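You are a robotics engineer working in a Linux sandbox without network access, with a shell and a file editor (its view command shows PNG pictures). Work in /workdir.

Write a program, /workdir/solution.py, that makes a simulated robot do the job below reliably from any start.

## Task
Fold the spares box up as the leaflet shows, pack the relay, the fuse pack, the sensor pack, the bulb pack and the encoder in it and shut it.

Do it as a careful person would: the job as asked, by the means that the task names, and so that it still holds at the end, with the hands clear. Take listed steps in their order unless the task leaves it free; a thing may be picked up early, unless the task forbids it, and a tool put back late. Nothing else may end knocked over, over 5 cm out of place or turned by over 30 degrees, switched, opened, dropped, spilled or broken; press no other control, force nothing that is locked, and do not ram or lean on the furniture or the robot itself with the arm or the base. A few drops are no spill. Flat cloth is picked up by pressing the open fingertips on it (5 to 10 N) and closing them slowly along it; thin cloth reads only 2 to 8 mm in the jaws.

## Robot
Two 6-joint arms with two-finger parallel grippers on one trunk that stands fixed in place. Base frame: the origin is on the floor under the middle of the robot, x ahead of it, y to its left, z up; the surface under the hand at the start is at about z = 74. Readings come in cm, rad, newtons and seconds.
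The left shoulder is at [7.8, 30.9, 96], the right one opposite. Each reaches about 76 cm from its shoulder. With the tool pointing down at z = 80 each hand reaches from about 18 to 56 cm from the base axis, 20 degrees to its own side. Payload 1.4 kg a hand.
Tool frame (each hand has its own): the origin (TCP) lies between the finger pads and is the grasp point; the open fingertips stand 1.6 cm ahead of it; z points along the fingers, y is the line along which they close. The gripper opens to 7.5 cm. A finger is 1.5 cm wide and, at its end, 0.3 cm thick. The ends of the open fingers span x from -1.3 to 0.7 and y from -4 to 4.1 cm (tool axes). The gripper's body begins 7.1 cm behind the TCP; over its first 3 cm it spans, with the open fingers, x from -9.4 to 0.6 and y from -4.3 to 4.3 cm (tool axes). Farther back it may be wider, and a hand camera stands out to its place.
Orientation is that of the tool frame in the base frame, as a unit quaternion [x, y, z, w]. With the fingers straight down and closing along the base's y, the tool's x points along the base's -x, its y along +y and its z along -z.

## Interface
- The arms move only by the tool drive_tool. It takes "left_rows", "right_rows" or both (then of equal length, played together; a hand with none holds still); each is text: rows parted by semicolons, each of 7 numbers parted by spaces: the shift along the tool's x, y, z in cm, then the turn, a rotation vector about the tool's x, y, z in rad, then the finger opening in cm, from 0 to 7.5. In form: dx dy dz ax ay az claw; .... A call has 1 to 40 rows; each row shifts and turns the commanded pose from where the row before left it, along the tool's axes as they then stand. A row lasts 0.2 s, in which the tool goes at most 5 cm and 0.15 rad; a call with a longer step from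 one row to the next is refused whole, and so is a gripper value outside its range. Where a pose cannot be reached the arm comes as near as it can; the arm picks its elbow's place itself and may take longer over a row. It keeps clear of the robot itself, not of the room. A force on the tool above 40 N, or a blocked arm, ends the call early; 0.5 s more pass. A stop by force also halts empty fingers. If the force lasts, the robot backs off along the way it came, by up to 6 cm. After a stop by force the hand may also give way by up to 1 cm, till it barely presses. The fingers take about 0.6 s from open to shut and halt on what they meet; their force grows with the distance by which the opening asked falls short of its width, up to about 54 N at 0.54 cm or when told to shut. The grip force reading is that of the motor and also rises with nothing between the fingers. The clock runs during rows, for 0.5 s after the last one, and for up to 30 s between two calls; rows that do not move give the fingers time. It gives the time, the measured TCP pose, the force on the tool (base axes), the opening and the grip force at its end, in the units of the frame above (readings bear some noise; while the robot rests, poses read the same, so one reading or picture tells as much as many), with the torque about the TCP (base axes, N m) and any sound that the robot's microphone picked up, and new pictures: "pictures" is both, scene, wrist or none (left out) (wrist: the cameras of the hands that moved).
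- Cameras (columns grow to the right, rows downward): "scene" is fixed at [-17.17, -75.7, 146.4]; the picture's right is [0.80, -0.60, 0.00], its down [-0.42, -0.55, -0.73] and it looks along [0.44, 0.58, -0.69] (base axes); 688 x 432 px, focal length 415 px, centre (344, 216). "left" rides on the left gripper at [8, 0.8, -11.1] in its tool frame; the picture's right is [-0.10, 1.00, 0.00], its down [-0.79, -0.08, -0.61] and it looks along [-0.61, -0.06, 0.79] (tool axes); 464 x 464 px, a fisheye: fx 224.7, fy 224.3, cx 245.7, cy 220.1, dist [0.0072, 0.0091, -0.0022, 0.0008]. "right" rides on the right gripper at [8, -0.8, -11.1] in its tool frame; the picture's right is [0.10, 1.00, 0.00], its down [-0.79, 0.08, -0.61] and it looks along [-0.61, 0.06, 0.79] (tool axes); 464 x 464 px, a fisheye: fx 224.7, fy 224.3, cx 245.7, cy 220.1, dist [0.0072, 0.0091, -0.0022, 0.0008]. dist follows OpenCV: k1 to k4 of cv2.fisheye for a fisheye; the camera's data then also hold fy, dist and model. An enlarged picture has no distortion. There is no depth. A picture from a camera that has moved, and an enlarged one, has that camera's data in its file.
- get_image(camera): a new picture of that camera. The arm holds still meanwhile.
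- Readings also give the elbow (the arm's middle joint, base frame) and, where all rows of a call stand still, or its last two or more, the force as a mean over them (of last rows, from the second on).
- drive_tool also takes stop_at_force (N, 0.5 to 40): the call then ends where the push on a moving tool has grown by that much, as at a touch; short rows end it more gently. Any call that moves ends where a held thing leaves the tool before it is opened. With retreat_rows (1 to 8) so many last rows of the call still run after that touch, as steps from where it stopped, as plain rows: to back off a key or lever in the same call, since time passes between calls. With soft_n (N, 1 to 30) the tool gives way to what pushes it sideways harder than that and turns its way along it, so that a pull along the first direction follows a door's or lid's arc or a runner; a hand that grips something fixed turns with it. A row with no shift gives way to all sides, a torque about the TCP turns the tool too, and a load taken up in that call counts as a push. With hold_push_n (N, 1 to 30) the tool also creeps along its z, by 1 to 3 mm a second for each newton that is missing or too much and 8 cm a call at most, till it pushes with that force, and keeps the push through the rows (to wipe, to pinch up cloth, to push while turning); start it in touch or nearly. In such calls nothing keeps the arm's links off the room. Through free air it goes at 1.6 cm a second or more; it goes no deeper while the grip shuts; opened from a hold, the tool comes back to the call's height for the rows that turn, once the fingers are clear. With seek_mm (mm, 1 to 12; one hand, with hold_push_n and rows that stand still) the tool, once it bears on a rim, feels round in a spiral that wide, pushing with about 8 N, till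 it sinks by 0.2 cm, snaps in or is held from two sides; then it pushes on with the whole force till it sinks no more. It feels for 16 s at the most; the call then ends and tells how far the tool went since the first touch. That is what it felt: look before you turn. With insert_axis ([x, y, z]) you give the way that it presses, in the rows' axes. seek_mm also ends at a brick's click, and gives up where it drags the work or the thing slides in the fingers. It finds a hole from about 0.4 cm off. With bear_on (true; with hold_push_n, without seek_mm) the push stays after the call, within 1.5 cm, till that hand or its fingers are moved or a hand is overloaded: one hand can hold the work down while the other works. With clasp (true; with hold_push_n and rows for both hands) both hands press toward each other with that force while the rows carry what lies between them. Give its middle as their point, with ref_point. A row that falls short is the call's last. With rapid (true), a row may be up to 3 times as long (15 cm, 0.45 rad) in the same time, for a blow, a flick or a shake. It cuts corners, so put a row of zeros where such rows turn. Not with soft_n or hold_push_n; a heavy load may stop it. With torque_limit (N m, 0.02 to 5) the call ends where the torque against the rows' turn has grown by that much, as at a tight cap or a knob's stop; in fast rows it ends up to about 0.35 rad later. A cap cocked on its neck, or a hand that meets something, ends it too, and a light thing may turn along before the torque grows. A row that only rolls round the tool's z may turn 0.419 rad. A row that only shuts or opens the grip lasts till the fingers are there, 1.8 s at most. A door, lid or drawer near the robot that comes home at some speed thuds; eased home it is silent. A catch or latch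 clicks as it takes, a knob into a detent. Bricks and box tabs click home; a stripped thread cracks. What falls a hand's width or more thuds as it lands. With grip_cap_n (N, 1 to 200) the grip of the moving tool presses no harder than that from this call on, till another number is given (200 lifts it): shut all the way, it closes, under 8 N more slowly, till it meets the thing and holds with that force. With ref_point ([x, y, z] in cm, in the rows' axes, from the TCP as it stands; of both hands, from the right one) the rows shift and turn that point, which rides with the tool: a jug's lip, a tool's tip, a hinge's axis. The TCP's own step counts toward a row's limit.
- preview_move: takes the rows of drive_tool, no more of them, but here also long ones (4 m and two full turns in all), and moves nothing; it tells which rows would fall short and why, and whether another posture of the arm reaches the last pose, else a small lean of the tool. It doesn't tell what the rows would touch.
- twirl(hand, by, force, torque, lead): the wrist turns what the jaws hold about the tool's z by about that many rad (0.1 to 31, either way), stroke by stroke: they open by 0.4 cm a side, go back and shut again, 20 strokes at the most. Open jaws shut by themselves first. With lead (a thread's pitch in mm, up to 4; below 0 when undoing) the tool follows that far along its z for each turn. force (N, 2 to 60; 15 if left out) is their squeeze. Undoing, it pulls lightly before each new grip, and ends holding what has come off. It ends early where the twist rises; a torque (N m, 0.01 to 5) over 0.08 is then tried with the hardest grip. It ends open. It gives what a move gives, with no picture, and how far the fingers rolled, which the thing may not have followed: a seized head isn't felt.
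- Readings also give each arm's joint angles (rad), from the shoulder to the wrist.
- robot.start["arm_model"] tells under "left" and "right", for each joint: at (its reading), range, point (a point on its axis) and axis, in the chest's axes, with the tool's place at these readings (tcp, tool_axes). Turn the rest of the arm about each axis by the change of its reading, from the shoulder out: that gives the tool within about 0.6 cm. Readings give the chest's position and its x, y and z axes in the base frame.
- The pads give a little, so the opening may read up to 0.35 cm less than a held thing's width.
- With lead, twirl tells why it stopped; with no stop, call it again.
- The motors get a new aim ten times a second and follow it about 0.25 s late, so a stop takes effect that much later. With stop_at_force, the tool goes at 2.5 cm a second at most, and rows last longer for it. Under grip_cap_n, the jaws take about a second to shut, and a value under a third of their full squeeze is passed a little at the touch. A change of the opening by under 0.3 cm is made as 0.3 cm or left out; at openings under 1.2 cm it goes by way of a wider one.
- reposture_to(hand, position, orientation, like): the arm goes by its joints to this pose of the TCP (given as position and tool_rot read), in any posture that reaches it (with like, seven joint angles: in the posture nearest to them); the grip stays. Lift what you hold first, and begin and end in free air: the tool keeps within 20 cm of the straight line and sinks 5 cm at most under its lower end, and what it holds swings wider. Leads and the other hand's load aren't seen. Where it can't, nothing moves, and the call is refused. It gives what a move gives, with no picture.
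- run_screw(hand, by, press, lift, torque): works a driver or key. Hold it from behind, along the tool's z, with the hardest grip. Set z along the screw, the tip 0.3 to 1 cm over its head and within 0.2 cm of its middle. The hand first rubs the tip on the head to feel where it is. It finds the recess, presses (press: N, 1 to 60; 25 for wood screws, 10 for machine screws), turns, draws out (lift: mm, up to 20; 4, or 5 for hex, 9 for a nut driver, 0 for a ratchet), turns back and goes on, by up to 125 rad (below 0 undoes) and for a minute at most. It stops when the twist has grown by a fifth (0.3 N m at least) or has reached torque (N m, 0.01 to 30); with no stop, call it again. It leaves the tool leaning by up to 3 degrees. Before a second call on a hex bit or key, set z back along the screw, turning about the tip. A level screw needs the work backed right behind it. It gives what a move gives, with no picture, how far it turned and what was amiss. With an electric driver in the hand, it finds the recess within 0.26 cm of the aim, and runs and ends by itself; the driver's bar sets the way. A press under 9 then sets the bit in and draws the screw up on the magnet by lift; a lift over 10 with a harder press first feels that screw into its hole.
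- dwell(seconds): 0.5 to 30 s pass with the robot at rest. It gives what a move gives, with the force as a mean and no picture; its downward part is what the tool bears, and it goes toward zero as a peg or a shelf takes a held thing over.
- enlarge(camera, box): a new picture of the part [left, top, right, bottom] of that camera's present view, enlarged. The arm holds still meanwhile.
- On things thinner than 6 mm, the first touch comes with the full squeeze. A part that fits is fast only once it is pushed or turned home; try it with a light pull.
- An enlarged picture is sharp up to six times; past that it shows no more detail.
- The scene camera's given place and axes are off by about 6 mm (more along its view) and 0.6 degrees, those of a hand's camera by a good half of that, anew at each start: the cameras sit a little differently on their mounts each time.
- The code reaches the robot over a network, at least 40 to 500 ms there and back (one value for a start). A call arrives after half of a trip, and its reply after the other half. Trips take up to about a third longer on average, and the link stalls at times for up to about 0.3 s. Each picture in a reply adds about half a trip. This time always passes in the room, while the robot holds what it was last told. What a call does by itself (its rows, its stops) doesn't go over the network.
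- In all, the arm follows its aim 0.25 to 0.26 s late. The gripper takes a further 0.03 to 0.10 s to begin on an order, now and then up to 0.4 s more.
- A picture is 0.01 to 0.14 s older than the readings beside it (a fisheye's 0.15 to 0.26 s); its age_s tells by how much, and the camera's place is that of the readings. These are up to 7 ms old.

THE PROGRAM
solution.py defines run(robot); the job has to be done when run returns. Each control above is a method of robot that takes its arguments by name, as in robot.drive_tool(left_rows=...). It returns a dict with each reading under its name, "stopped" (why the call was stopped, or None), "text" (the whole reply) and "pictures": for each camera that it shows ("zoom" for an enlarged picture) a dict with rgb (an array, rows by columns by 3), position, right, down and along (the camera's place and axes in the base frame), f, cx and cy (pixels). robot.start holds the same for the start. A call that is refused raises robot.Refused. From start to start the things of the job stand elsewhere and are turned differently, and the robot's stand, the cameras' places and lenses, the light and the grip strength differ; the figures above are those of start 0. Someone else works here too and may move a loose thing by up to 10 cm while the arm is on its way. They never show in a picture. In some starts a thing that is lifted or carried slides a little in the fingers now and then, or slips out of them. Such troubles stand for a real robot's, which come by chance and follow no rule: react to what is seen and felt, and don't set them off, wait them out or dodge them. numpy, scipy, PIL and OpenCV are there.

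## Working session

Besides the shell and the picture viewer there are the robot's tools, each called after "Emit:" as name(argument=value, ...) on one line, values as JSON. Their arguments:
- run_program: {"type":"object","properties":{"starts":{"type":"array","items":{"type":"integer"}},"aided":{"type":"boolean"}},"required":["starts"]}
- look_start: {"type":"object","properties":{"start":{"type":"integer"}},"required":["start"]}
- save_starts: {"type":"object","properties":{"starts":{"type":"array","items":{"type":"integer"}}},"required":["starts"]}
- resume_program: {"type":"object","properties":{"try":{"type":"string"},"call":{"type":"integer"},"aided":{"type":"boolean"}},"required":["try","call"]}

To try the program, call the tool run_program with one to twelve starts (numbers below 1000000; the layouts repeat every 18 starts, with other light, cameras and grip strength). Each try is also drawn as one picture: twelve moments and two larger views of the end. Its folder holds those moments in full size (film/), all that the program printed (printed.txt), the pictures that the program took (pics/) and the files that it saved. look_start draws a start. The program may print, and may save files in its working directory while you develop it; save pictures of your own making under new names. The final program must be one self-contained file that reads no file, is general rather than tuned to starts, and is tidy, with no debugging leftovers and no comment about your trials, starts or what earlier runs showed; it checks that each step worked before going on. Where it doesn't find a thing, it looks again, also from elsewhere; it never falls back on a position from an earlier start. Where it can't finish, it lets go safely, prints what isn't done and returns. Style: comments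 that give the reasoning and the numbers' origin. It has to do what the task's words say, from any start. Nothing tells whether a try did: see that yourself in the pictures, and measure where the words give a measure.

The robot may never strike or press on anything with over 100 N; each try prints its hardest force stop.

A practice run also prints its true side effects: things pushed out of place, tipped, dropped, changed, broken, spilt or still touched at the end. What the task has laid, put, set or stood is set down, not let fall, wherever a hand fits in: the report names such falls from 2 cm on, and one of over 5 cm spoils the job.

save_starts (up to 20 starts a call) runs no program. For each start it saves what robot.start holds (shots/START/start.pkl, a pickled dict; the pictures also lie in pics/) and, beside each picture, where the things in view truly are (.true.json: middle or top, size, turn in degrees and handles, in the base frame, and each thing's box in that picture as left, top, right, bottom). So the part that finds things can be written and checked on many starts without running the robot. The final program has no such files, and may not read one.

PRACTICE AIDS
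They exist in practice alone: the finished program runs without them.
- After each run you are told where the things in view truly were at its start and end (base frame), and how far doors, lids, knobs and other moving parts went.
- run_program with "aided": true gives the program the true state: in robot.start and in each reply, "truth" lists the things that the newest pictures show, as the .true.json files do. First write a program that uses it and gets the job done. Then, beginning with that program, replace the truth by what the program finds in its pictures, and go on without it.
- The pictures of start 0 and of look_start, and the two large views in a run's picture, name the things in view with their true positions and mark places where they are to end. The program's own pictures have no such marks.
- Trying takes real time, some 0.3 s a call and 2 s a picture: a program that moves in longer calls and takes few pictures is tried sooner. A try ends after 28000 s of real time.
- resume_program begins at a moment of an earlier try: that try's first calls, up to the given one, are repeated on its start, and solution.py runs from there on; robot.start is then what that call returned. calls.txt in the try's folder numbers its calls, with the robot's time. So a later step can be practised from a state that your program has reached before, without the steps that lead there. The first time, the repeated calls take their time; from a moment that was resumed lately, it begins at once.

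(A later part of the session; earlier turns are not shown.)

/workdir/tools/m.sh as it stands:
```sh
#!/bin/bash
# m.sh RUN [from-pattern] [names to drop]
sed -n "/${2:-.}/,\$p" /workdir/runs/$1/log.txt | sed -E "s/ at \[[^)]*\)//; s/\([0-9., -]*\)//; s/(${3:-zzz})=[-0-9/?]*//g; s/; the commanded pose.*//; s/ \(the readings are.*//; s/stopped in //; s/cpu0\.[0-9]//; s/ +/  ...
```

```bash
cd /workdir; tools/m.sh 050_start23 "shutting" | head -150
```

```text
===== shutting the lid
('Shut', -2.5, -42, 'right', -1, 15) ('Press', , 'left', 30, -16, -45) cost 4.5
 look[717 1542s] l ok d [ 0.25 0. -0.11] -0.1 front=91/89 top=89/83 inner=90/96 back=19/19? flap=89/86 Rside=91/92 Rfe=86/90 Rbe=97/90? Rwing=86/86 Lside=92/90? Lfe=90/90? Lbe=91/91? Lwing=90/87 
 holder at [ 2.92 -8.08 4.52]
 look[722 1548s] r ok d [-0.17 -0.11 0.07] -0.1 front=90/91 top=89/84 inner=90/96 back=18/19? flap=88/86 Rside=90/92 Rfe=86/90 Rbe=97/90? Rwing=84/86 Lside=93/90 Lfe=89/90? Lbe=91/91? Lwing=90/87? 
 up: in [-6.18 -0.18 20.36] out [-0.8 -0.23 15.19] tilt -43.7 op 7.46 g0 F [ 5 -2 1]
 [728] taken
 T[728 1557s] flap=86 top=84 front=90 inner=96 lid=10 Lwing=87 Rside=92 Rwing=86 Lside=90
 goal 20 at 20 lag -0.4 off [ 0.44 -0.26 -0.42] fw -0.5 op 7.5 g0
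 goal 38 at 38 lag -0.2 off [ 0.33 -0.04 -0.36] fw -0.8 op 7.5 g0
 goal 51 at 44 lag 1.4 off [0.25 1.08 0.95] fw 0.9 op 7.5 g1
 goal 51 at 44 lag 1.4 off [0.29 1.05 0.9 ] fw 2.6 op 7.5 g2
 goal 51 at 44 lag 1.3 off [0.23 1.01 0.91] fw 4.2 op 7.5 g2
 goal 51 at 44 lag 1.3 off [0.23 0.92 0.92] fw 5.7 op 7.5 g2
 goal 51 at 44 lag 1.3 off [0.27 0.9 0.9 ] fw 6.0 op 7.5 g2
 goal 51 at 44 lag 1.3 off [0.21 0.91 0.91] fw 6.0 op 7.5 g2
 goal 51 at 44 lag 1.3 off [0.18 0.85 0.92] fw 6.0 op 7.5 g2
 goal 51 at 45 lag 1.2 off [0.19 0.86 0.85] fw 6.0 op 7.5 g2
 goal 51 at 45 lag 1.2 off [0.15 0.84 0.83] fw 6.0 op 7.5 g2
 goal 51 at 45 lag 1.1 off [0.19 0.86 0.78] fw 6.0 op 7.5 g2
 FAILED the lid's wings do not go in
 look[746 1579s] l ok d [-2.91 -2.52 -0.13] 7.7 front=89/89 top=89/84 inner=90/96 back=44/46? lid=22/21 flap=89/86 Rside=92/89 Rfe=86/90 Rbe=97/91 Rwing=84/77 Lside=94/90? Lfe=89/90? Lbe=91/91? Lwing=91/87? cpu2.6
('Shut', 0, -42, 'right', -1, 30) ('Press', , 'left', 15, -16, -45) cost 5.0
 look[750 1589s] l ok d [-0.05 0.15 0.13] -0.2 front=90/89 top=89/84 inner=90/96 back=45/46? lid=23/21 flap=89/86 Rside=90/89 Rfe=86/90? Rbe=97/91? Rwing=82/77 Lside=92/90 Lfe=89/90? Lbe=91/92 Lwing=90/87? 
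 holder at [-2.07 -8.07 4.37]
 look[755 1595s] r ok d [-0.09 -0.1 -0.04] 0.4 front=90/90 top=89/84 inner=90/96 back=45/46? lid=23/21 flap=89/86 Rside=90/89 Rfe=85/90? Rbe=97/91? Rwing=82/77 Lside=93/90 Lfe=89/90? Lbe=91/92 Lwing=90/87? 
 up: in [-9.91 -0.4 18.96] out [-3.96 -0.41 14.46] tilt -37.1 op 7.46 g0 F [ 0 -1 1]
 [761] taken
 T[761 1602s] flap=86 top=84 front=90 inner=96 lid=30 Rwing=77 Lside=89 Lwing=87 Rside=89
 goal 40 at 40 lag -0.1 off [ 0.57 0.04 -0.28] fw -0.2 op 7.5 g0
 goal 51 at 42 lag 1.5 off [0.33 1.26 0.87] fw 1.6 op 7.5 g1
 goal 51 at 44 lag 1.4 off [0.36 1.23 0.8 ] fw 3.3 op 7.5 g1
 goal 51 at 44 lag 1.4 off [0.32 1.16 0.82] fw 4.9 op 7.5 g2
 goal 51 at 44 lag 1.3 off [0.36 1.17 0.78] fw 6.0 op 7.5 g2
 goal 51 at 44 lag 1.3 off [0.33 1.16 0.78] fw 6.0 op 7.5 g2
 goal 51 at 44 lag 1.3 off [0.33 1.06 0.8 ] fw 6.0 op 7.5 g2
 goal 51 at 44 lag 1.3 off [0.25 1.05 0.86] fw 6.0 op 7.5 g2
 FAILED the lid's wings do not go in
 look[775 1621s] l ok d [-1.21 -3.35 0.07] 2.8 front=90/89 top=89/84 inner=90/96 back=50/45 lid=13/21 flap=88/79 Rside=88/89 Rfe=85/90? Rbe=97/91 Rwing=81/76 Lside=93/89? Lfe=89/90? Lbe=91/92? Lwing=90/87? cpu3.1
('Shut', 2.5, -34, 'right', -1, 15) ('Press', , 'left', 30, -16, -45) cost 5.8
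 look[779 1631s] l ok d [-0.24 0.02 -0.03] -0.4 front=91/89 top=89/84 inner=90/96 back=50/45? lid=13/21 flap=87/79 Rside=89/89 Rfe=85/90? Rbe=97/91 Rwing=80/76 Lside=92/89 Lfe=89/90? Lbe=92/92? Lwing=90/87? 
 holder at [ 0.08 -8.16 4.31]
 look[784 1637s] r ok d [-0.11 0.49 0.05] 1.5 front=88/90 top=89/84 inner=90/96 back=49/45? lid=15/21 flap=87/79 Rside=90/89 Rfe=85/90? Rbe=97/91? Rwing=80/76 Lside=92/89 Lfe=89/90? Lbe=92/92 Lwing=90/87? 
 up: in [-9.17 -0.12 19.72] out [-3.15 -0.08 15.31] tilt -36.3 op 7.46 g0 F [4 0 1]
 [791] taken
 T[791 1645s] top=84 flap=79 front=90 inner=96 lid=29 Rwing=76 Lside=89 Rside=89 Lwing=87
 goal 32 at 32 lag -0.3 off [-0.02 -0.77 0.6 ] fw -0.4 op 7.5 g0
 goal 50 at 46 lag 0.7 off [0.34 0.37 0.57] fw 0.4 op 7.5 g0
 goal 51 at 46 lag 0.9 off [0.32 0.5 0.74] fw 1.5 op 7.5 g0
 goal 51 at 46 lag 0.9 off [0.31 0.53 0.74] fw 2.6 op 7.5 g2
 goal 51 at 46 lag 0.9 off [0.34 0.47 0.73] fw 3.6 op 7.5 g1
 goal 51 at 46 lag 0.9 off [0.3 0.44 0.75] fw 4.6 op 7.5 g0
 goal 51 at 46 lag 0.9 off [0.28 0.47 0.74] fw 5.7 op 7.5 g1
 goal 51 at 46 lag 0.8 off [0.27 0.34 0.8 ] fw 6.0 op 7.5 g1
 goal 51 at 46 lag 0.9 off [0.23 0.41 0.8 ] fw 6.0 op 7.5 g1
 goal 51 at 46 lag 0.8 off [0.24 0.45 0.72] fw 6.0 op 7.5 g0
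 look[805 1660s] r ok d [-0.8 -2.42 -0.01] -3.5 front=90/89 top=89/84 inner=90/96 back=91/45? lid=41/42 flap=83/79 Rside=89/89 Rfe=85/90? Rbe=90/93 Rwing=80/76 Lside=92/89? Lfe=89/90? Lbe=90/92? Lwing=90/87 
 goal 60 at 56 lag 1.0 off [-0.48 -0.52 1.48] fw 1.2 op 7.5 g1
 goal 64 at 56 lag 1.8 off [-0.47 0.09 1.95] fw 3.0 op 7.5 g0
 goal 64 at 56 lag 1.7 off [-0.38 0. 1.87] fw 3.0 op 7.5 g1
 goal 64 at 57 lag 1.4 off [-0.24 0.65 1.29] fw 3.0 op 7.5 g1
 goal 66 at 57 lag 1.5 off [-0.1 1.05 1.15] fw 3.0 op 7.5 g1
 goal 66 at 57 lag 1.5 off [-0.14 0.99 1.2 ] fw 3.0 op 7.5 g1
 goal 66 at 57 lag 1.5 off [-0.08 1.01 1.15] fw 3.0 op 7.5 g1
 look[813 1668s] r ok d [-0.35 -3.22 -0.18] -3.6 front=91/89 top=89/84 inner=90/96 back=90/45? lid=42/42 flap=83/108 Rside=88/89 Rfe=84/90? Rbe=90/93 Rwing=80/75 Lside=92/89? Lfe=89/90? Lbe=90/92? Lwing=90/87 cpu1.1
 FAILED the lid does not go down
 look[818 1677s] r ok d [-0.25 -0.39 0.15] -2.2 front=92/89? top=88/84 inner=90/96? back=37/43 lid=27/20 flap=84/86 Rside=88/89 Rfe=85/90 Rbe=90/91 Rwing=81/76 Lside=92/89? Lfe=89/90? Lbe=90/92? Lwing=89/87 cpu2.7
('Shut', 2.5, -26, 'right', -1, 30) ('Press', , 'left', 15, -32, 0) cost 7.5
 look[821 1693s] l ok d [ 0.33 0.41 -0.06] 0.2 front=92/89 top=88/84 inner=90/96 back=37/43? lid=27/20 flap=85/86 Rside=89/89 Rfe=84/90 Rbe=90/91? Rwing=79/76 Lside=92/89 Lfe=88/90? Lbe=90/92? Lwing=88/87? 
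 holder at [ 0.19 -7.78 4.52]
 look[826 1699s] r ok d [-0.31 -0.35 0.07] 0.2 front=92/90 top=88/84 inner=90/96 back=38/43? lid=25/20 flap=84/86 Rside=90/89 Rfe=84/90? Rbe=90/91? Rwing=79/76 Lside=93/89 Lfe=88/90? Lbe=91/92? Lwing=88/87? 
 up: in [-11.39 -0.38 17.35] out [-4.71 -0.38 14.03] tilt -26.4 op 7.46 g0 F [-4 -5 -2]
 [832] taken
 T[832 1706s] top=84 flap=86 front=90 inner=96 lid=32 Rwing=76 Lside=89 Rside=89 Lwing=87
 goal 45 at 42 lag 0.6 off [0.39 0.69 0.13] fw 0.7 op 7.5 g1
 goal 51 at 44 lag 1.5 off [0.38 1.25 0.86] fw 2.4 op 7.5 g2
 goal 51 at 44 lag 1.5 off [0.35 1.18 0.97] fw 4.2 op 7.5 g2
 goal 51 at 44 lag 1.4 off [0.44 1.14 0.84] fw 5.9 op 7.5 g2
 goal 51 at 44 lag 1.4 off [0.39 1.09 0.9 ] fw 6.0 op 7.5 g2
 goal 51 at 44 lag 1.3 off [0.38 1.08 0.85] fw 6.0 op 7.5 g2
 goal 51 at 44 lag 1.3 off [0.38 1.08 0.85] fw 6.0 op 7.5 g2
 goal 51 at 44 lag 1.3 off [0.38 1.08 0.85] fw 6.0 op 7.5 g2
 FAILED the lid's wings do not go in
 look[846 1726s] l ok d [-1.39 -3.26 -0.06] -6.7 front=92/89 top=88/84 inner=90/95 back=40/46? lid=26/21 flap=85/86 Rside=88/89 Rfe=85/90 Rbe=90/91 Rwing=79/75 Lside=93/89? Lfe=88/90? Lbe=90/92? Lwing=89/87? cpu2.3
 plan: here None there 8.0 ('Shut', 0, -34, 'right', -1, 0)
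draw ('Hold', 'right side', 'right', 0, 1, 0, 0.0, 2.2, 0) [33.5 -5. ] 173
 look[849 1744s] r ok d [-0. -0.19 0.08] -0.3 front=92/89 top=88/84 inner=90/95 back=40/46 lid=26/21 flap=85/86? Rside=89/89 Rfe=85/90 Rbe=89/91 Rwing=78/75 Lside=92/89? Lfe=88/90? Lbe=90/92? Lwing=89/87? 
 look[858 1756s] r ok d [0.38 0.29 0.02] -0.8 front=92/89 top=88/84 inner=90/95 back=40/45 lid=26/21 flap=85/86? Rside=91/89 Rfe=85/90 Rbe=89/91 Rwing=78/75 Lside=92/89? Lfe=88/90? Lbe=90/92? Lwing=89/87? 
('Shut', 0, -34, 'right', -1, 0) ('Press', , 'left', 30, -16, -90) cost 7.2
 look[863 1770s] l ok d [-0.13 -0.13 0.02] -0.0 front=91/89 top=88/84 inner=90/95 back=41/45? lid=26/21 flap=84/86 Rside=90/89 Rfe=85/90 Rbe=89/91? Rwing=78/75 Lside=92/89? Lfe=88/90? Lbe=90/92? Lwing=89/87 
 holder at [ 3.15 -7.94 4.38]
 look[866 1774s] r ok d [ 0.14 -0.18 -0.01] 0.7 front=93/90 top=88/84 inner=90/95 back=41/45? lid=25/21 flap=84/86 Rside=91/89 Rfe=85/91? Rbe=89/91 Rwing=78/75 Lside=91/89 Lfe=88/90? Lbe=90/92? Lwing=89/87? 
 up: in [-11.16 -0.71 18.3 ] out [-5.01 -0.68 14.03] tilt -34.8 op 7.49 g0 F [-3 -3 1]
 [872] taken
 T[872 1782s] flap=86 top=84 inner=95 front=90 lid=31 Rside=89 Rwing=75 Lwing=87 Lside=89
 goal 45 at 42 lag 0.5 off [0.68 0.37 0.3 ] fw 0.6 op 7.5 g0
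 goal 51 at 44 lag 1.4 off [0.67 1.07 0.98] fw 2.3 op 7.5 g0
 goal 51 at 44 lag 1.4 off [0.63 1.03 0.98] fw 4.0 op 7.5 g1
 goal 51 at 44 lag 1.4 off [0.59 0.99 0.98] fw 5.6 op 7.5 g1
 goal 51 at 44 lag 1.4 off [0.56 0.95 0.98] fw 6.0 op 7.5 g0
 goal 51 at 44 lag 1.3 off [0.5 0.94 0.95] fw 6.0 op 7.5 g0
 goal 51 at 44 lag 1.4 off [0.49 0.93 1.02] fw 6.0 op 7.5 g0
 goal 51 at 44 lag 1.3 off [0.52 0.92 0.95] fw 6.0 op 7.5 g0
 FAILED the lid's wings do not go in
 look[886 1802s] l ok d [-5.16 -4.66 -0.03] 5.0 front=92/89 top=88/84 inner=91/95 back=52/46 lid=17/21 flap=84/86 Rside=91/89 Rfe=86/91? Rbe=89/91 Rwing=78/75 Lside=92/89? Lfe=88/90? Lbe=90/92? Lwing=89/87? cpu2.6
('Shut', 2.5, -42, 'right', -1, 15) ('Press', , 'left', 30, -16, -45) cost 8.6
 look[890 1816s] l ok d [-0.17 0.08 -0.11] 1.2 front=92/89 top=88/84 inner=91/95 back=49/46? lid=16/21 flap=86/86 Rside=90/89 Rfe=85/90 Rbe=89/91? Rwing=78/75 Lside=92/89 Lfe=87/90? Lbe=90/92? Lwing=89/87? 
 holder at [-1.94 -7.96 4.54]
 look[895 1822s] r ok d [-0.2 0.09 0.15] 0.7 front=89/90 top=88/84 inner=91/95 back=48/46? lid=19/21 flap=87/86 Rside=91/89 Rfe=85/90 Rbe=89/91? Rwing=78/75 Lside=92/89 Lfe=87/90? Lbe=90/92? Lwing=89/87? 
 up: in [-9.21 -0.66 19.32] out [-3.34 -0.68 14.66] tilt -38.4 op 7.49 g0 F [-5 -4 0]
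 [901] taken
 T[901 1830s] top=84 flap=86 front=90 inner=95 lid=30 Rwing=75 Rfe=91 Lside=89 Lwing=87
 goal 36 at 36 lag -0.5 off [ 0.56 -0.38 -0.38] fw -0.6 op 7.5 g0
 goal 51 at 45 lag 1.2 off [0.31 0.84 0.88] fw 0.8 op 7.5 g0
 goal 51 at 45 lag 1.1 off [0.33 0.84 0.79] fw 2.2 op 7.5 g0
 goal 51 at 45 lag 1.2 off [0.29 0.83 0.85] fw 3.6 op 7.5 g0
 goal 51 at 45 lag 1.1 off [0.33 0.76 0.8 ] fw 4.9 op 7.5 g0
 goal 51 at 45 lag 1.1 off [0.31 0.78 0.8 ] fw 6.0 op 7.5 g0
 goal 51 at 45 lag 1.1 off [0.31 0.78 0.8 ] fw 6.0 op 7.5 g0
 goal 51 at 45 lag 1.0 off [0.35 0.76 0.72] fw 6.0 op 7.5 g0
 goal 51 at 45 lag 1.1 off [0.28 0.75 0.78] fw 6.0 op 7.5 g0
 FAILED the lid's wings do not go in
 proceed(job,k);print('ALL DONE');builtins.print('ALL DONE',job.hands.clicks)
 step
 self.until(shut, once, review)
 step
 raise Failed("the lid's wings do not go in")
<run_path>.Failed: the lid's wings do not go in

END 1851s
```

```bash
cd /workdir; sed -n 1,380p src/j_job.py
```

```text
# ---------------------------------------------------------------------------------------------------- the job
# A crease that has been bent to some angle springs back to 55 % of what that angle exceeds 14 degrees by, or to 64 %
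# if it was held there this long (s). So a wall has to go to about 150 degrees to stand upright by itself.
SETTING = 10
EARS = ["left back ear", "right back ear", "left front ear", "right front ear"]


class Job:
    def __init__(self, robot):
        self.hands = Hands(robot)
        self.planner = Planner(self.hands)
        self.packed = {}                   # the items in the box, by name, with their poses in its frame
        self.tried = (None,)               # the key of the way that was chosen last

    @property
    def box(self):
        return self.hands.box

    def until(self, done, step, review, tries=6):
        """Repeats a step till it is done. When it fails, the hands draw back, `review` looks how things stand, and the
        way that failed counts as dearer from then on."""
        while not done():
            try:
                step()
            except Failed as failure:
                print("   FAILED", failure)  # dbg
                tries -= 1
                if not tries:
                    raise
                self.planner.spurned.append(self.tried)
                self.hands.withdraw()
                review()

    # ------------------------------------------------------------------------------------------------ looking
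    def look(self, h, ranges={}, slack=1.5, rival=None, sure=True):
        """Corrects the box's place, and the angles of the named creases within their ranges, from the hand's picture;
        or takes the angles of `rival`, if they fit better. Returns the view if the box's edges agree with the result
        and, if it has to be `sure`, with no other."""
        view = self.hands.picture(h)

        def fit(box, free, slack):
            box = search(view, box, slack, free)
            # Creases that were never touched are flat; the others, and the ears of a standing wall, may have given a little.
            touched = abs(box.angles) + np.isin(NAMES, EARS) * box.angles[PARENT] > 1
            fine, points, bad = refine(view, box, .1, np.where(np.isin(NAMES, ",".join(free).split(",")), 20, np.where(touched, 2, .01)))
            good = len(points[0]) if points else 0
            # Brown print on a leaflet passes for card by its colour, so the edges count too, each like 20 pixels.
            return view.agreement(box, True) + 20 * (good - 3 * bad), good - bad, fine, free

        for slack, least in ((slack, 25), (10, 50)):       # somebody may have moved the box by 10 cm
            fits = [fit(self.box, ranges, slack)] + ([fit(self.box.bent(rival), {}, slack)] if rival else [])
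            _, support, box, free = max(fits, key=lambda result: result[0])
            if support > least:
                if sure and not decided(view, box, free):
                    return None
                self.hands.box = box
                return view
        return None

    def inspect(self, ranges={}, rival=None, eye=(0, 2, 27)):
        """Looks at the box from a viewpoint near `eye`, and from others if that shows nothing for sure."""
        used, points = [], apply(self.box.base, [(x, y, 3) for x in (-11, 11) for y in (-11, 0, 14)])
        for names, ends in ranges.items():                 # the panels in question count most, wherever they may stand
            name = names.split(",")[-1]
            corners = np.insert(OUTLINE[NAMES.index(name)], 2, 0, 1)
            points = np.vstack([points] + [self.box.bent(dict.fromkeys(names.split(","), a)).point(name, corners) for a in ends])
        for sure in (True, True, False, False):
            h = self.hands.vantage(points, apply(self.box.base, eye), used)
            view = h and self.look(h, ranges, 3, rival, sure)
            if view:
                return self.notice(view)
            used += [self.hands.arm[h].camera(self.hands.joints(h))[:3, 3]] if h else []
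            if not sure:
                ranges = {**{n: (40, 93) for n in SIDES if 40 < self.box[n] and self.box["front"] < 80}, **ranges}
        raise Failed("the box can't be made out")

    def sight(self, views, item, reach=np.inf, least=1.3, anywhere=False):
        """Corrects the item's place if the views show it within `reach` of where it was. Only at first may it be among
        what the map takes for things that have to stay."""
        room, others = self.hands.room, [other.cloud() for other in self.hands.loose if other is not item]
        others += [apply(self.box.base, other.cloud()) for other in self.packed.values()]
        wanted = lambda p: (norm(p - item.T[:3, 3]) < reach and lookup(room.inland, p) > -1 and (anywhere or lookup(room.to_things, p) > 0)
                            and all(norm((p - cloud.mean(0))[:2]) > 2.5 for cloud in others))
        T = find_item(views, item.name, self.box, others, wanted, least)
        if T is not None:                  # of the headings that look alike, the one nearest to the old one is kept
            change = wrapped(2 * (heading(T) - heading(item.T))) / 2 * (item.name != "encoder")
            item.T = pose(turn(Z, heading(item.T) + change), T[:3, 3])
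        return T is not None

    def notice(self, view):
        """Keeps track of loose items that happen to be in plain sight, since somebody may move them."""
        for item in self.hands.loose:
            before = item.T
            if norm(before[:3, 3] - view.T[:3, 3]) < 45 and self.sight([view], item, 12, 1.45):
                if norm(item.T[:3, 3] - before[:3, 3]) < 2 or np.isfinite(self.box.hit(view.T[:3, 3], unit(item.T[None, :3, 3] - view.T[:3, 3]))).any():
                    item.T = before

    def seek(self, item, anywhere=False):
        """Looks for an item from over its last place, and then all over the table. Returns the views."""
        hands, last, views = self.hands, item.T[:3, 3], []
        places = GRID[10::36, 10::36].reshape(-1, 3)
        places = places[lookup(hands.room.inland, places) > 3]
        for place in [last, last, *places[np.argsort(norm(places - last))]]:
            h = hands.vantage(place + 7 * np.array([X, -X, Y, -Y]), place + 26 * Z, [view.T[:3, 3] for view in views])
            views += [hands.picture(h)] if h else []
            if h and self.sight(views[-1:], item, least=1.3 if anywhere or item.name == "encoder" else 1.1, anywhere=anywhere):
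                return views
        # One that has fallen may stand on its edge and fit its outline poorly; then it is where most pictures put it.
        if not anywhere and self.sight(views, item, least=1.05):
            return views
        raise Failed("the %s is not in sight" % item.name)

    def take_stock(self):
        hands = self.hands
        views = survey(hands)
        for name in SIZES:
            item = Item(name, pose(p=apply(self.box.base, -20 * Y)))
            if not self.sight(views, item, anywhere=True):
                views += self.seek(item, anywhere=True)
            hands.loose.append(item)
        hands.room = Room(views, self.box, hands.loose)

    # ------------------------------------------------------------------------------------------------ getting there
    def plan(self, ways, holders=list):
        """A way for the step and one to hold the box for it. If there is no good one as things lie, the box is first
        drawn to a better place, and items that are in the way are carried off."""
        hands, planner = self.hands, self.planner
        for draws in range(4):
            choices = ways(), holders()
            # The balls that wrap the hand are a little generous, so once the box has been moved a tight way will do.
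            here = first_of(planner.choose(*choices, self.box.base[None], litter=hands.litter(), spare=spare) for spare in (.3, -.1)[:1 + draws])
            # A way with upright hands, well inside their reach, costs about 3, and so does such a holder.
            safe = here and planner.footing(self.box.base) > planner.FOOTING
            if draws == 3 or safe and here.cost < 4.5 + 3 * bool(here.holder):
                break
            # The box won't get to a new place exactly, so that has to leave more room; more still if it has missed one.
            bases, effort, grip = planner.places()
            there = first_of(planner.choose(*choices, bases, effort, allowed=lambda place: not place or grip(place), spare=spare)
                             for spare in (1.2, .7)[bool(here or not draws):])
            if not there or safe and here.cost < there.cost + 1:
                break
            goal, drawer = bases[there.place], grip(there.place) if there.place else None
            print("  plan: here %s there %.1f" % (here and round(here.cost, 1), there.cost), there.way.key)  # dbg
            self.clear([(w, goal) for w in (there.way, there.holder, drawer) if w] + [(drawer, self.box.base)] * bool(drawer),
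                       planner.sweep(goal) if drawer else NOTHING)
            if drawer:
                self.draw(drawer, goal)
        if not here:
            raise Failed("the hands can't get to the box")
        self.tried = here.way.key
        print(here.way.key, here.holder and here.holder.key, "cost %.1f" % here.cost)  # dbg
        return here.way, here.holder

    def hover(self, way, base, claw=None, alone=False):
        """Takes the hand to the first pose of its way. Tells whether that was far."""
        hands, h = self.hands, way.hand
        goal, claw = hands.arm[h].solve(base @ way.poses[0]), way.openings[0] if claw is None else claw
        far = norm(goal - hands.joints(h))
        if far > .05 or abs(claw - hands.claw[h]) > .1:
            hands.travel(h, goal, claw, alone, **{} if hands.carrier else {"grip_cap_n": 200})
        return far > .45

    def approach(self, way, second=None):
        """Brings the hand over its work, and the other hand over the `second` way's, and makes sure by a look that
        the box is still where these ways fit."""
        hands, ways = self.hands, [way, second] if second else [way]
        for again in (False, True):
            if not second:
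                hands.park(OTHER[way.hand])
            far = [self.hover(w, self.box.base, alone=w is second) for w in ways]
            if again or not any(far):
                return
            before, view = self.box.base, self.look(way.hand) or second and self.look(second.hand)
            self.notice(view) if view else self.inspect()
            if any(np.isinf(self.planner.costs([w], self.box.base[None], 0)) or self.planner.gap(w, self.box.base, hands.litter()) < -.8 for w in ways):
                raise Failed("the box or an item has been moved")
            if view and norm(self.box.base[:3, 3] - before[:3, 3]) < 1.5:
                return

    def bear(self, h, T, point, force, aside=np.zeros(3)):
        """Sets the hand down on the card before it pushes: the aim for a push lies well to one side of the spot.
        Returns the force that it bears with."""
        # The force is reckoned from the motors, so friction and a fast ramp can take it to the robot's limit of 40 N.
        for share in (1, .8, .65):
            push = np.outer([0, 0, .3, 1], aside) - np.outer([2, 2, .6 * force, force], share * Z)
            if not self.hands.follow(h, [T] * 4, push=(push, point), step=1.2):
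                return share * force
        raise Failed("the %s hand can't bear on the card" % h)

    def grasp(self, way):
        """Comes down astride a wall and shuts on it."""
        self.hands.settle(way.hand, self.box.base @ way.poses[1])
        self.hands.follow(way.hand, self.box.base @ blend(way.poses[1], way.poses[2], [.3, .6, 1, 1]), [3.5, 2, 0, 0], still=2)
        if not .1 < self.hands.opening(way.hand) < (1.5 if way.name == "front" else .7):
            raise Failed("the %s is not between the fingers" % way.name)

    def let_go(self, way):
        hands, base = self.hands, self.box.base
        if isinstance(way, Hold):
            # The locked front leaves a side 3 degrees of play, and one that leans in would catch the lid's wing.
            last = way.leant if hands.clicks >= 2 else way.poses[2]
            hands.follow(way.hand, base @ [last, last, last], [0, 0, 1.5], step=2.5)
        hands.follow(way.hand, base @ way.poses[1::-1], way.openings[1::-1], step=3)

    def draw(self, way, goal):
        """Draws the box to `goal` by one of its walls, held 0.4 cm high so that the hand can't press it on the table."""
        hands, h, self.tried = self.hands, way.hand, way.key
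        print("draw", way.key, goal[:2, 3], "%.0f" % heading(goal))  # dbg
        before = self.box.base
        self.approach(way)
        base = self.box.base
        if norm(base[:3, 3] - before[:3, 3]) > 2 or cdist(hands.litter()[:, :2], self.planner.sweep(goal)[len(FACE):, :2]).min(initial=9) < .3:
            raise Failed("the box or an item has been moved")
        self.grasp(way)
        if not hands.follow(h, raised(blend(base, goal, np.linspace(0, 1, 7)) @ way.poses[2], .4), step=1.5):
            hands.settle(h, goal @ way.poses[2])
        hands.box = Box(hands.pose(h) @ inv(way.poses[2]), self.box.angles).flat()
        self.let_go(way)
        self.look(h, slack=3) or self.inspect()

    def both(self, ways, holders):
        """Plans a step for two hands, brings them to their places, and holds the box down with one of them."""
        hands = self.hands
        way, holder = self.plan(ways, holders)
        if holder is None:
            self.approach(way)
            return way, holder
        self.approach(holder, way)
        if isinstance(holder, Hold):
            self.grasp(holder)
            holder.force = self.bear(holder.hand, self.box.base @ holder.poses[2], TIP, holder.force)
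        else:
            # On the narrow top of the front wall, a push toward the lid keeps the fingers from sliding off outward.
            high = holder.stands[0, 2] > 1
            hands.settle(holder.hand, self.box.base @ raised(holder.poses[1], 1), within=.15 if high else .4)
            self.bear(holder.hand, self.box.base @ raised(holder.poses[1], -.2), holder.point, holder.force, 2.5 * high * self.box.base[:3, 1])
            print("     holder at", apply(inv(self.box.base) @ hands.pose(holder.hand), holder.point))  # dbg
        self.look(way.hand)
        return way, holder

    def shove(self, way, first, last, stride, most, tries=4):
        """Pushes along the way's path against a crease. The arm yields by about 1 cm for every 2 N, so it goes by
        strides, and after each the push is corrected, by `most` N at most, for what the fingertip is off. Returns the
        angle that the tip has got to."""
        hands, h, base = self.hands, way.hand, self.box.base
        tips = apply(base @ way.path, way.points)
        goal, reached, forward, aside = first, first, 0.0, np.zeros(3)
        for _ in range(3 * (last - first) // stride + tries):
            part = np.r_[goal + 3:min(reached + stride, last):3, max(goal, min(reached + stride, last))]
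            goal, ahead = part[-1], rotate(base, way.ahead[part])
            push = rotate(base, way.pushes[part]) + forward * ahead + aside
            if hands.follow(h, base @ way.path[part], way.claws[part], (push, way.points[part]), step=1.5):
                raise Failed("the %s hand was stopped at the %s" % (h, way.name))
            tip = apply(hands.pose(h), way.points[goal])
            reached = max(reached, norm(tips[:goal + 1] - tip).argmin())
            lag, off = (tips[goal] - tip) @ ahead[-1], tips[reached] - tip
            off -= off @ ahead[-1] * ahead[-1]
            forward, aside = np.clip(forward + 1.2 * lag, -5, most), np.clip(aside + off, -4, 4)
            print("    goal %.0f at %.0f lag %.1f off" % (way.angles[goal], way.angles[reached], lag), (tip - tips[goal]) @ base[:3, :3], "fw %.1f op %.1f g%.0f" % (forward, hands.opening(h), hands.now[h + "_gripper_force"]))  # dbg
            if goal == last and lag < .3:
                break
        return way.angles[reached]

    def get_under(self, way):
        """Gets a fingertip under a panel's raised edge."""
        h, base = way.hand, self.box.base
        self.hands.settle(h, base @ raised(way.poses[1], .7), within=.25)
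        self.hands.follow(h, base @ way.poses[1], still=1)
        self.hands.follow(h, base @ way.path[0], way.claws[0], (rotate(base, way.pushes[0]), way.points[0]), step=1.5, still=1)
        if way.name == "front": self.tell(way, "under")  # dbg

    def push_up(self, way, first, last):
        """Pushes a wall up by the panel beyond it, along this part of the way's path."""
        base, rise = self.box.base, np.r_[first:last:3, last]
        if self.hands.follow(way.hand, base @ way.path[rise], way.claws[rise], (rotate(base, way.pushes[rise]), TIP), step=1.5):
            raise Failed("the %s hand was stopped at the %s wall" % (way.hand, way.name))
        self.tell(way, "up")  # dbg

    # ------------------------------------------------------------------------------------------------ walls and ears
    def pin(self, way, force, tilt, opening, claw=None, on=-1, **options):
        """Tilts and closes the hand while its inner finger pins the card where it is. The push bears on the point
        `on`, from -1 at the inner finger to 1 at the outer one."""
        tilt, opening = np.broadcast_arrays(np.atleast_1d(tilt), opening)
        # With both tips down the push is shared; it passes to the inner one as the outer one rises.
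        point = way.finger(opening, np.interp(tilt, [-2, 3], [-.6, -1]) + on + 1)
        return self.hands.follow(way.hand, self.box.base @ way.at(tilt, opening, -way.inset, -.4), opening if claw is None else claw,
                                 (-force * Z, point), step=1.2, **options)

    def lift(self, way, force):
        """A flap that lies too flat to get behind is taken up by friction: the outer pad presses on its edge with 12 N,
        and the hand tilts and closes so that the pad follows the edge's arc."""
        hands, length, angle = self.hands, way.length, way.angle
        touch = way.inset + length * cos(angle)
        for force in force * np.array([.92, .8, .7]):      # the pad's first touch jolts the force toward the robot's limit
            if not (self.pin(way, force, way.level, touch + .1, still=1) or self.pin(way, force, way.level, touch, touch - 1, still=3, grip_cap_n=12)):
                break
        self.tell(way, "edge %.2f" % touch)  # dbg
        inset = np.clip(hands.opening(way.hand) + .1 - length * cos(angle), way.inset - .6, way.inset + .6)
        a = np.arange(angle + 4, 80, 4)
        x, z, up = length * cos(a) + inset, length * sin(a) - CARD / 2, length * sin(angle) - CARD / 2
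        opening = np.sqrt(x * x + z * z - up * up)
        tilt = atan(z, x) - atan(up, opening)
        return self.pin(way, force, tilt[tilt < way.tilt], opening[tilt < way.tilt], opening[tilt < way.tilt] - .9)

    def hook(self, way, force, last):
        """The outer finger closes on a raised flap till it stands, then climbs its back and bends it over to `last`."""
        a, level = np.linspace(80, last, 10), np.arange(OPEN, way.inset + .9, -.5)
        r = np.interp(a, [80, 130], [1, min(way.length - 1.3, (way.inset * sin(way.tilt) - .1) / sin(140 - way.tilt))])
        x, z = r * cos(a) + CARD * sin(a) + way.inset, r * sin(a) - CARD * cos(a) - CARD / 2
        tilt, opening = np.minimum(np.r_[0 * level, atan(z, x)], way.tilt), np.r_[level, np.maximum(np.hypot(x, z), 1.3)]
        return self.pin(way, force, tilt, opening, on=np.interp(np.r_[0 * level, a], [135, 165], [-1, -.55]), grip_cap_n=15, still=1)

    def fold(self, goals, stations=(-5, -2.5, 0, 2.5, 5), tilts=(49, 42, 35, 28)):
        """Folds flaps up, pass by pass. `goals` has for each the angle that it is to stay at, and the one that it is
        bent to. A flap that falls short again and again is bent farther each time, and in the end may stay a little lower."""
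        hands, short, least = self.hands, Counter(), {name: goal[0] for name, goal in goals.items()}
        creases = {name: "top,inner" if name == "top" else name for name in goals}
        todo = lambda: [n for n in goals if self.box[creases[n]] < least[n]]
        ranges = lambda name: {creases[name]: (0, 30 if name == "top" else 95)}
        review = lambda name: self.inspect(ranges(name), eye=(0, 20 * ("flap" in goals), 27))

        def once():
            way, _ = self.plan(lambda: [way for n in todo() for way in combinations(
                Fold, self.box, name=[n], station=[s * (.6 if "wing" in n else 1) for s in stations], tilt=tilts, **Astride.CHOICES)])
            h, hooks, (enough, last) = way.hand, way.angle >= way.HOOKS, goals[way.name]
            self.approach(way)
            hands.settle(h, self.box.base @ way.at(-2, OPEN, -way.inset, 1), within=.15)
            force = self.bear(h, self.box.base @ way.at(way.level, OPEN, -way.inset, -.4), way.finger(OPEN, -.6), way.force)
            stopped = self.hook(way, force, last + 4 * min(short[way.name], 2)) if hooks else self.lift(way, force)
            if stopped:
                hands.play(h, hands.aim[h], OPEN, still=2)
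            else:
                self.tell(way, "bent")  # dbg
                hands.wait(SETTING if hooks or way.name == "top" else 3)
            # The hand opens with a light hold on the card, and rises straight off it so as not to drag it along.
            along = rotate(inv(self.box.base @ way.frame), hands.pose(h)[:3, 2])
            tilt = atan(along[0], -along[2])
            if not stopped:
                self.pin(way, 10, tilt, np.linspace(hands.opening(h), OPEN, 4)[1:])
            away = [*way.at([tilt, tilt, tilt, tilt / 2], OPEN, -way.inset, [.15, 1.5, 3, 7]), way.poses[-1] if hooks else way.at(-2, OPEN, -way.inset, 7)]
            hands.follow(h, self.box.base @ away, OPEN)
            self.look(h, ranges(way.name), 3) or review(way.name)
            short[way.name] += enough - 14 < way.angle
            least[way.name] = enough - 2 * np.clip(short[way.name] - 1, 0, 3)
            if way.name not in todo():
                least[way.name] = enough - 6       # from now on only a knock counts, not the scatter of the pictures
            elif self.box[way.creases] < way.angle + 2:
                raise Failed("the %s does not stay up" % way.name)

        # Work on one flap may knock another down, so they are all looked at again at the end.
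        for names in ([], goals if len(goals) > 1 else []):
            for name in names:
                review(name)
            self.until(lambda: not todo(), once, lambda: review(self.tried[1] if self.tried[0] == "Fold" else todo()[0]), 12)

    def pins(self, spots, force):
        return combinations(Press, self.hands.arm, self.box.base, force, spot=spots, **Press.CHOICES)

    def fold_ears(self):
        hands, todo = self.hands, lambda: [n for n in EARS if self.box[n] < 73]
        # The box is pinned by its base, or by a panel that still lies flat.
        spots = [(x, y, CARD / 2) for x in (-4, 0, 4) for y in (-4, 0, 4)] + [(0, y, CARD / 2) for y in (-10.5, 10.5, 17)]

        def once():
            way, holder = self.both(lambda: combinations(Poke, self.box, name=todo(), **Poke.CHOICES), lambda: self.pins(spots, 18))
            h, base, back = way.hand, self.box.base, np.flatnonzero(way.angles >= 63)[::-3]
            hands.settle(h, base @ way.path[0])
            self.shove(way, 0, len(way.path) - 1, 12, 8)
            hands.wait(SETTING)
            hands.follow(h, base @ way.path[back], push=(rotate(base, way.pushes[back]) * np.linspace(.6, 0, len(back))[:, None], END), step=2)
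            hands.follow(h, base @ way.poses[-1])
            self.let_go(holder)
            hands.box = self.box.bent({way.name: 82})
            self.inspect({way.name: (0, 95), NAMES[PARENT[NAMES.index(way.name)]]: (60, 93)})
            if way.name in todo():
                raise Failed("the %s does not stay in" % way.name)

        self.until(lambda: not todo(), once, lambda: self.inspect({n: (0, 95) for n in todo()}), 8)
```

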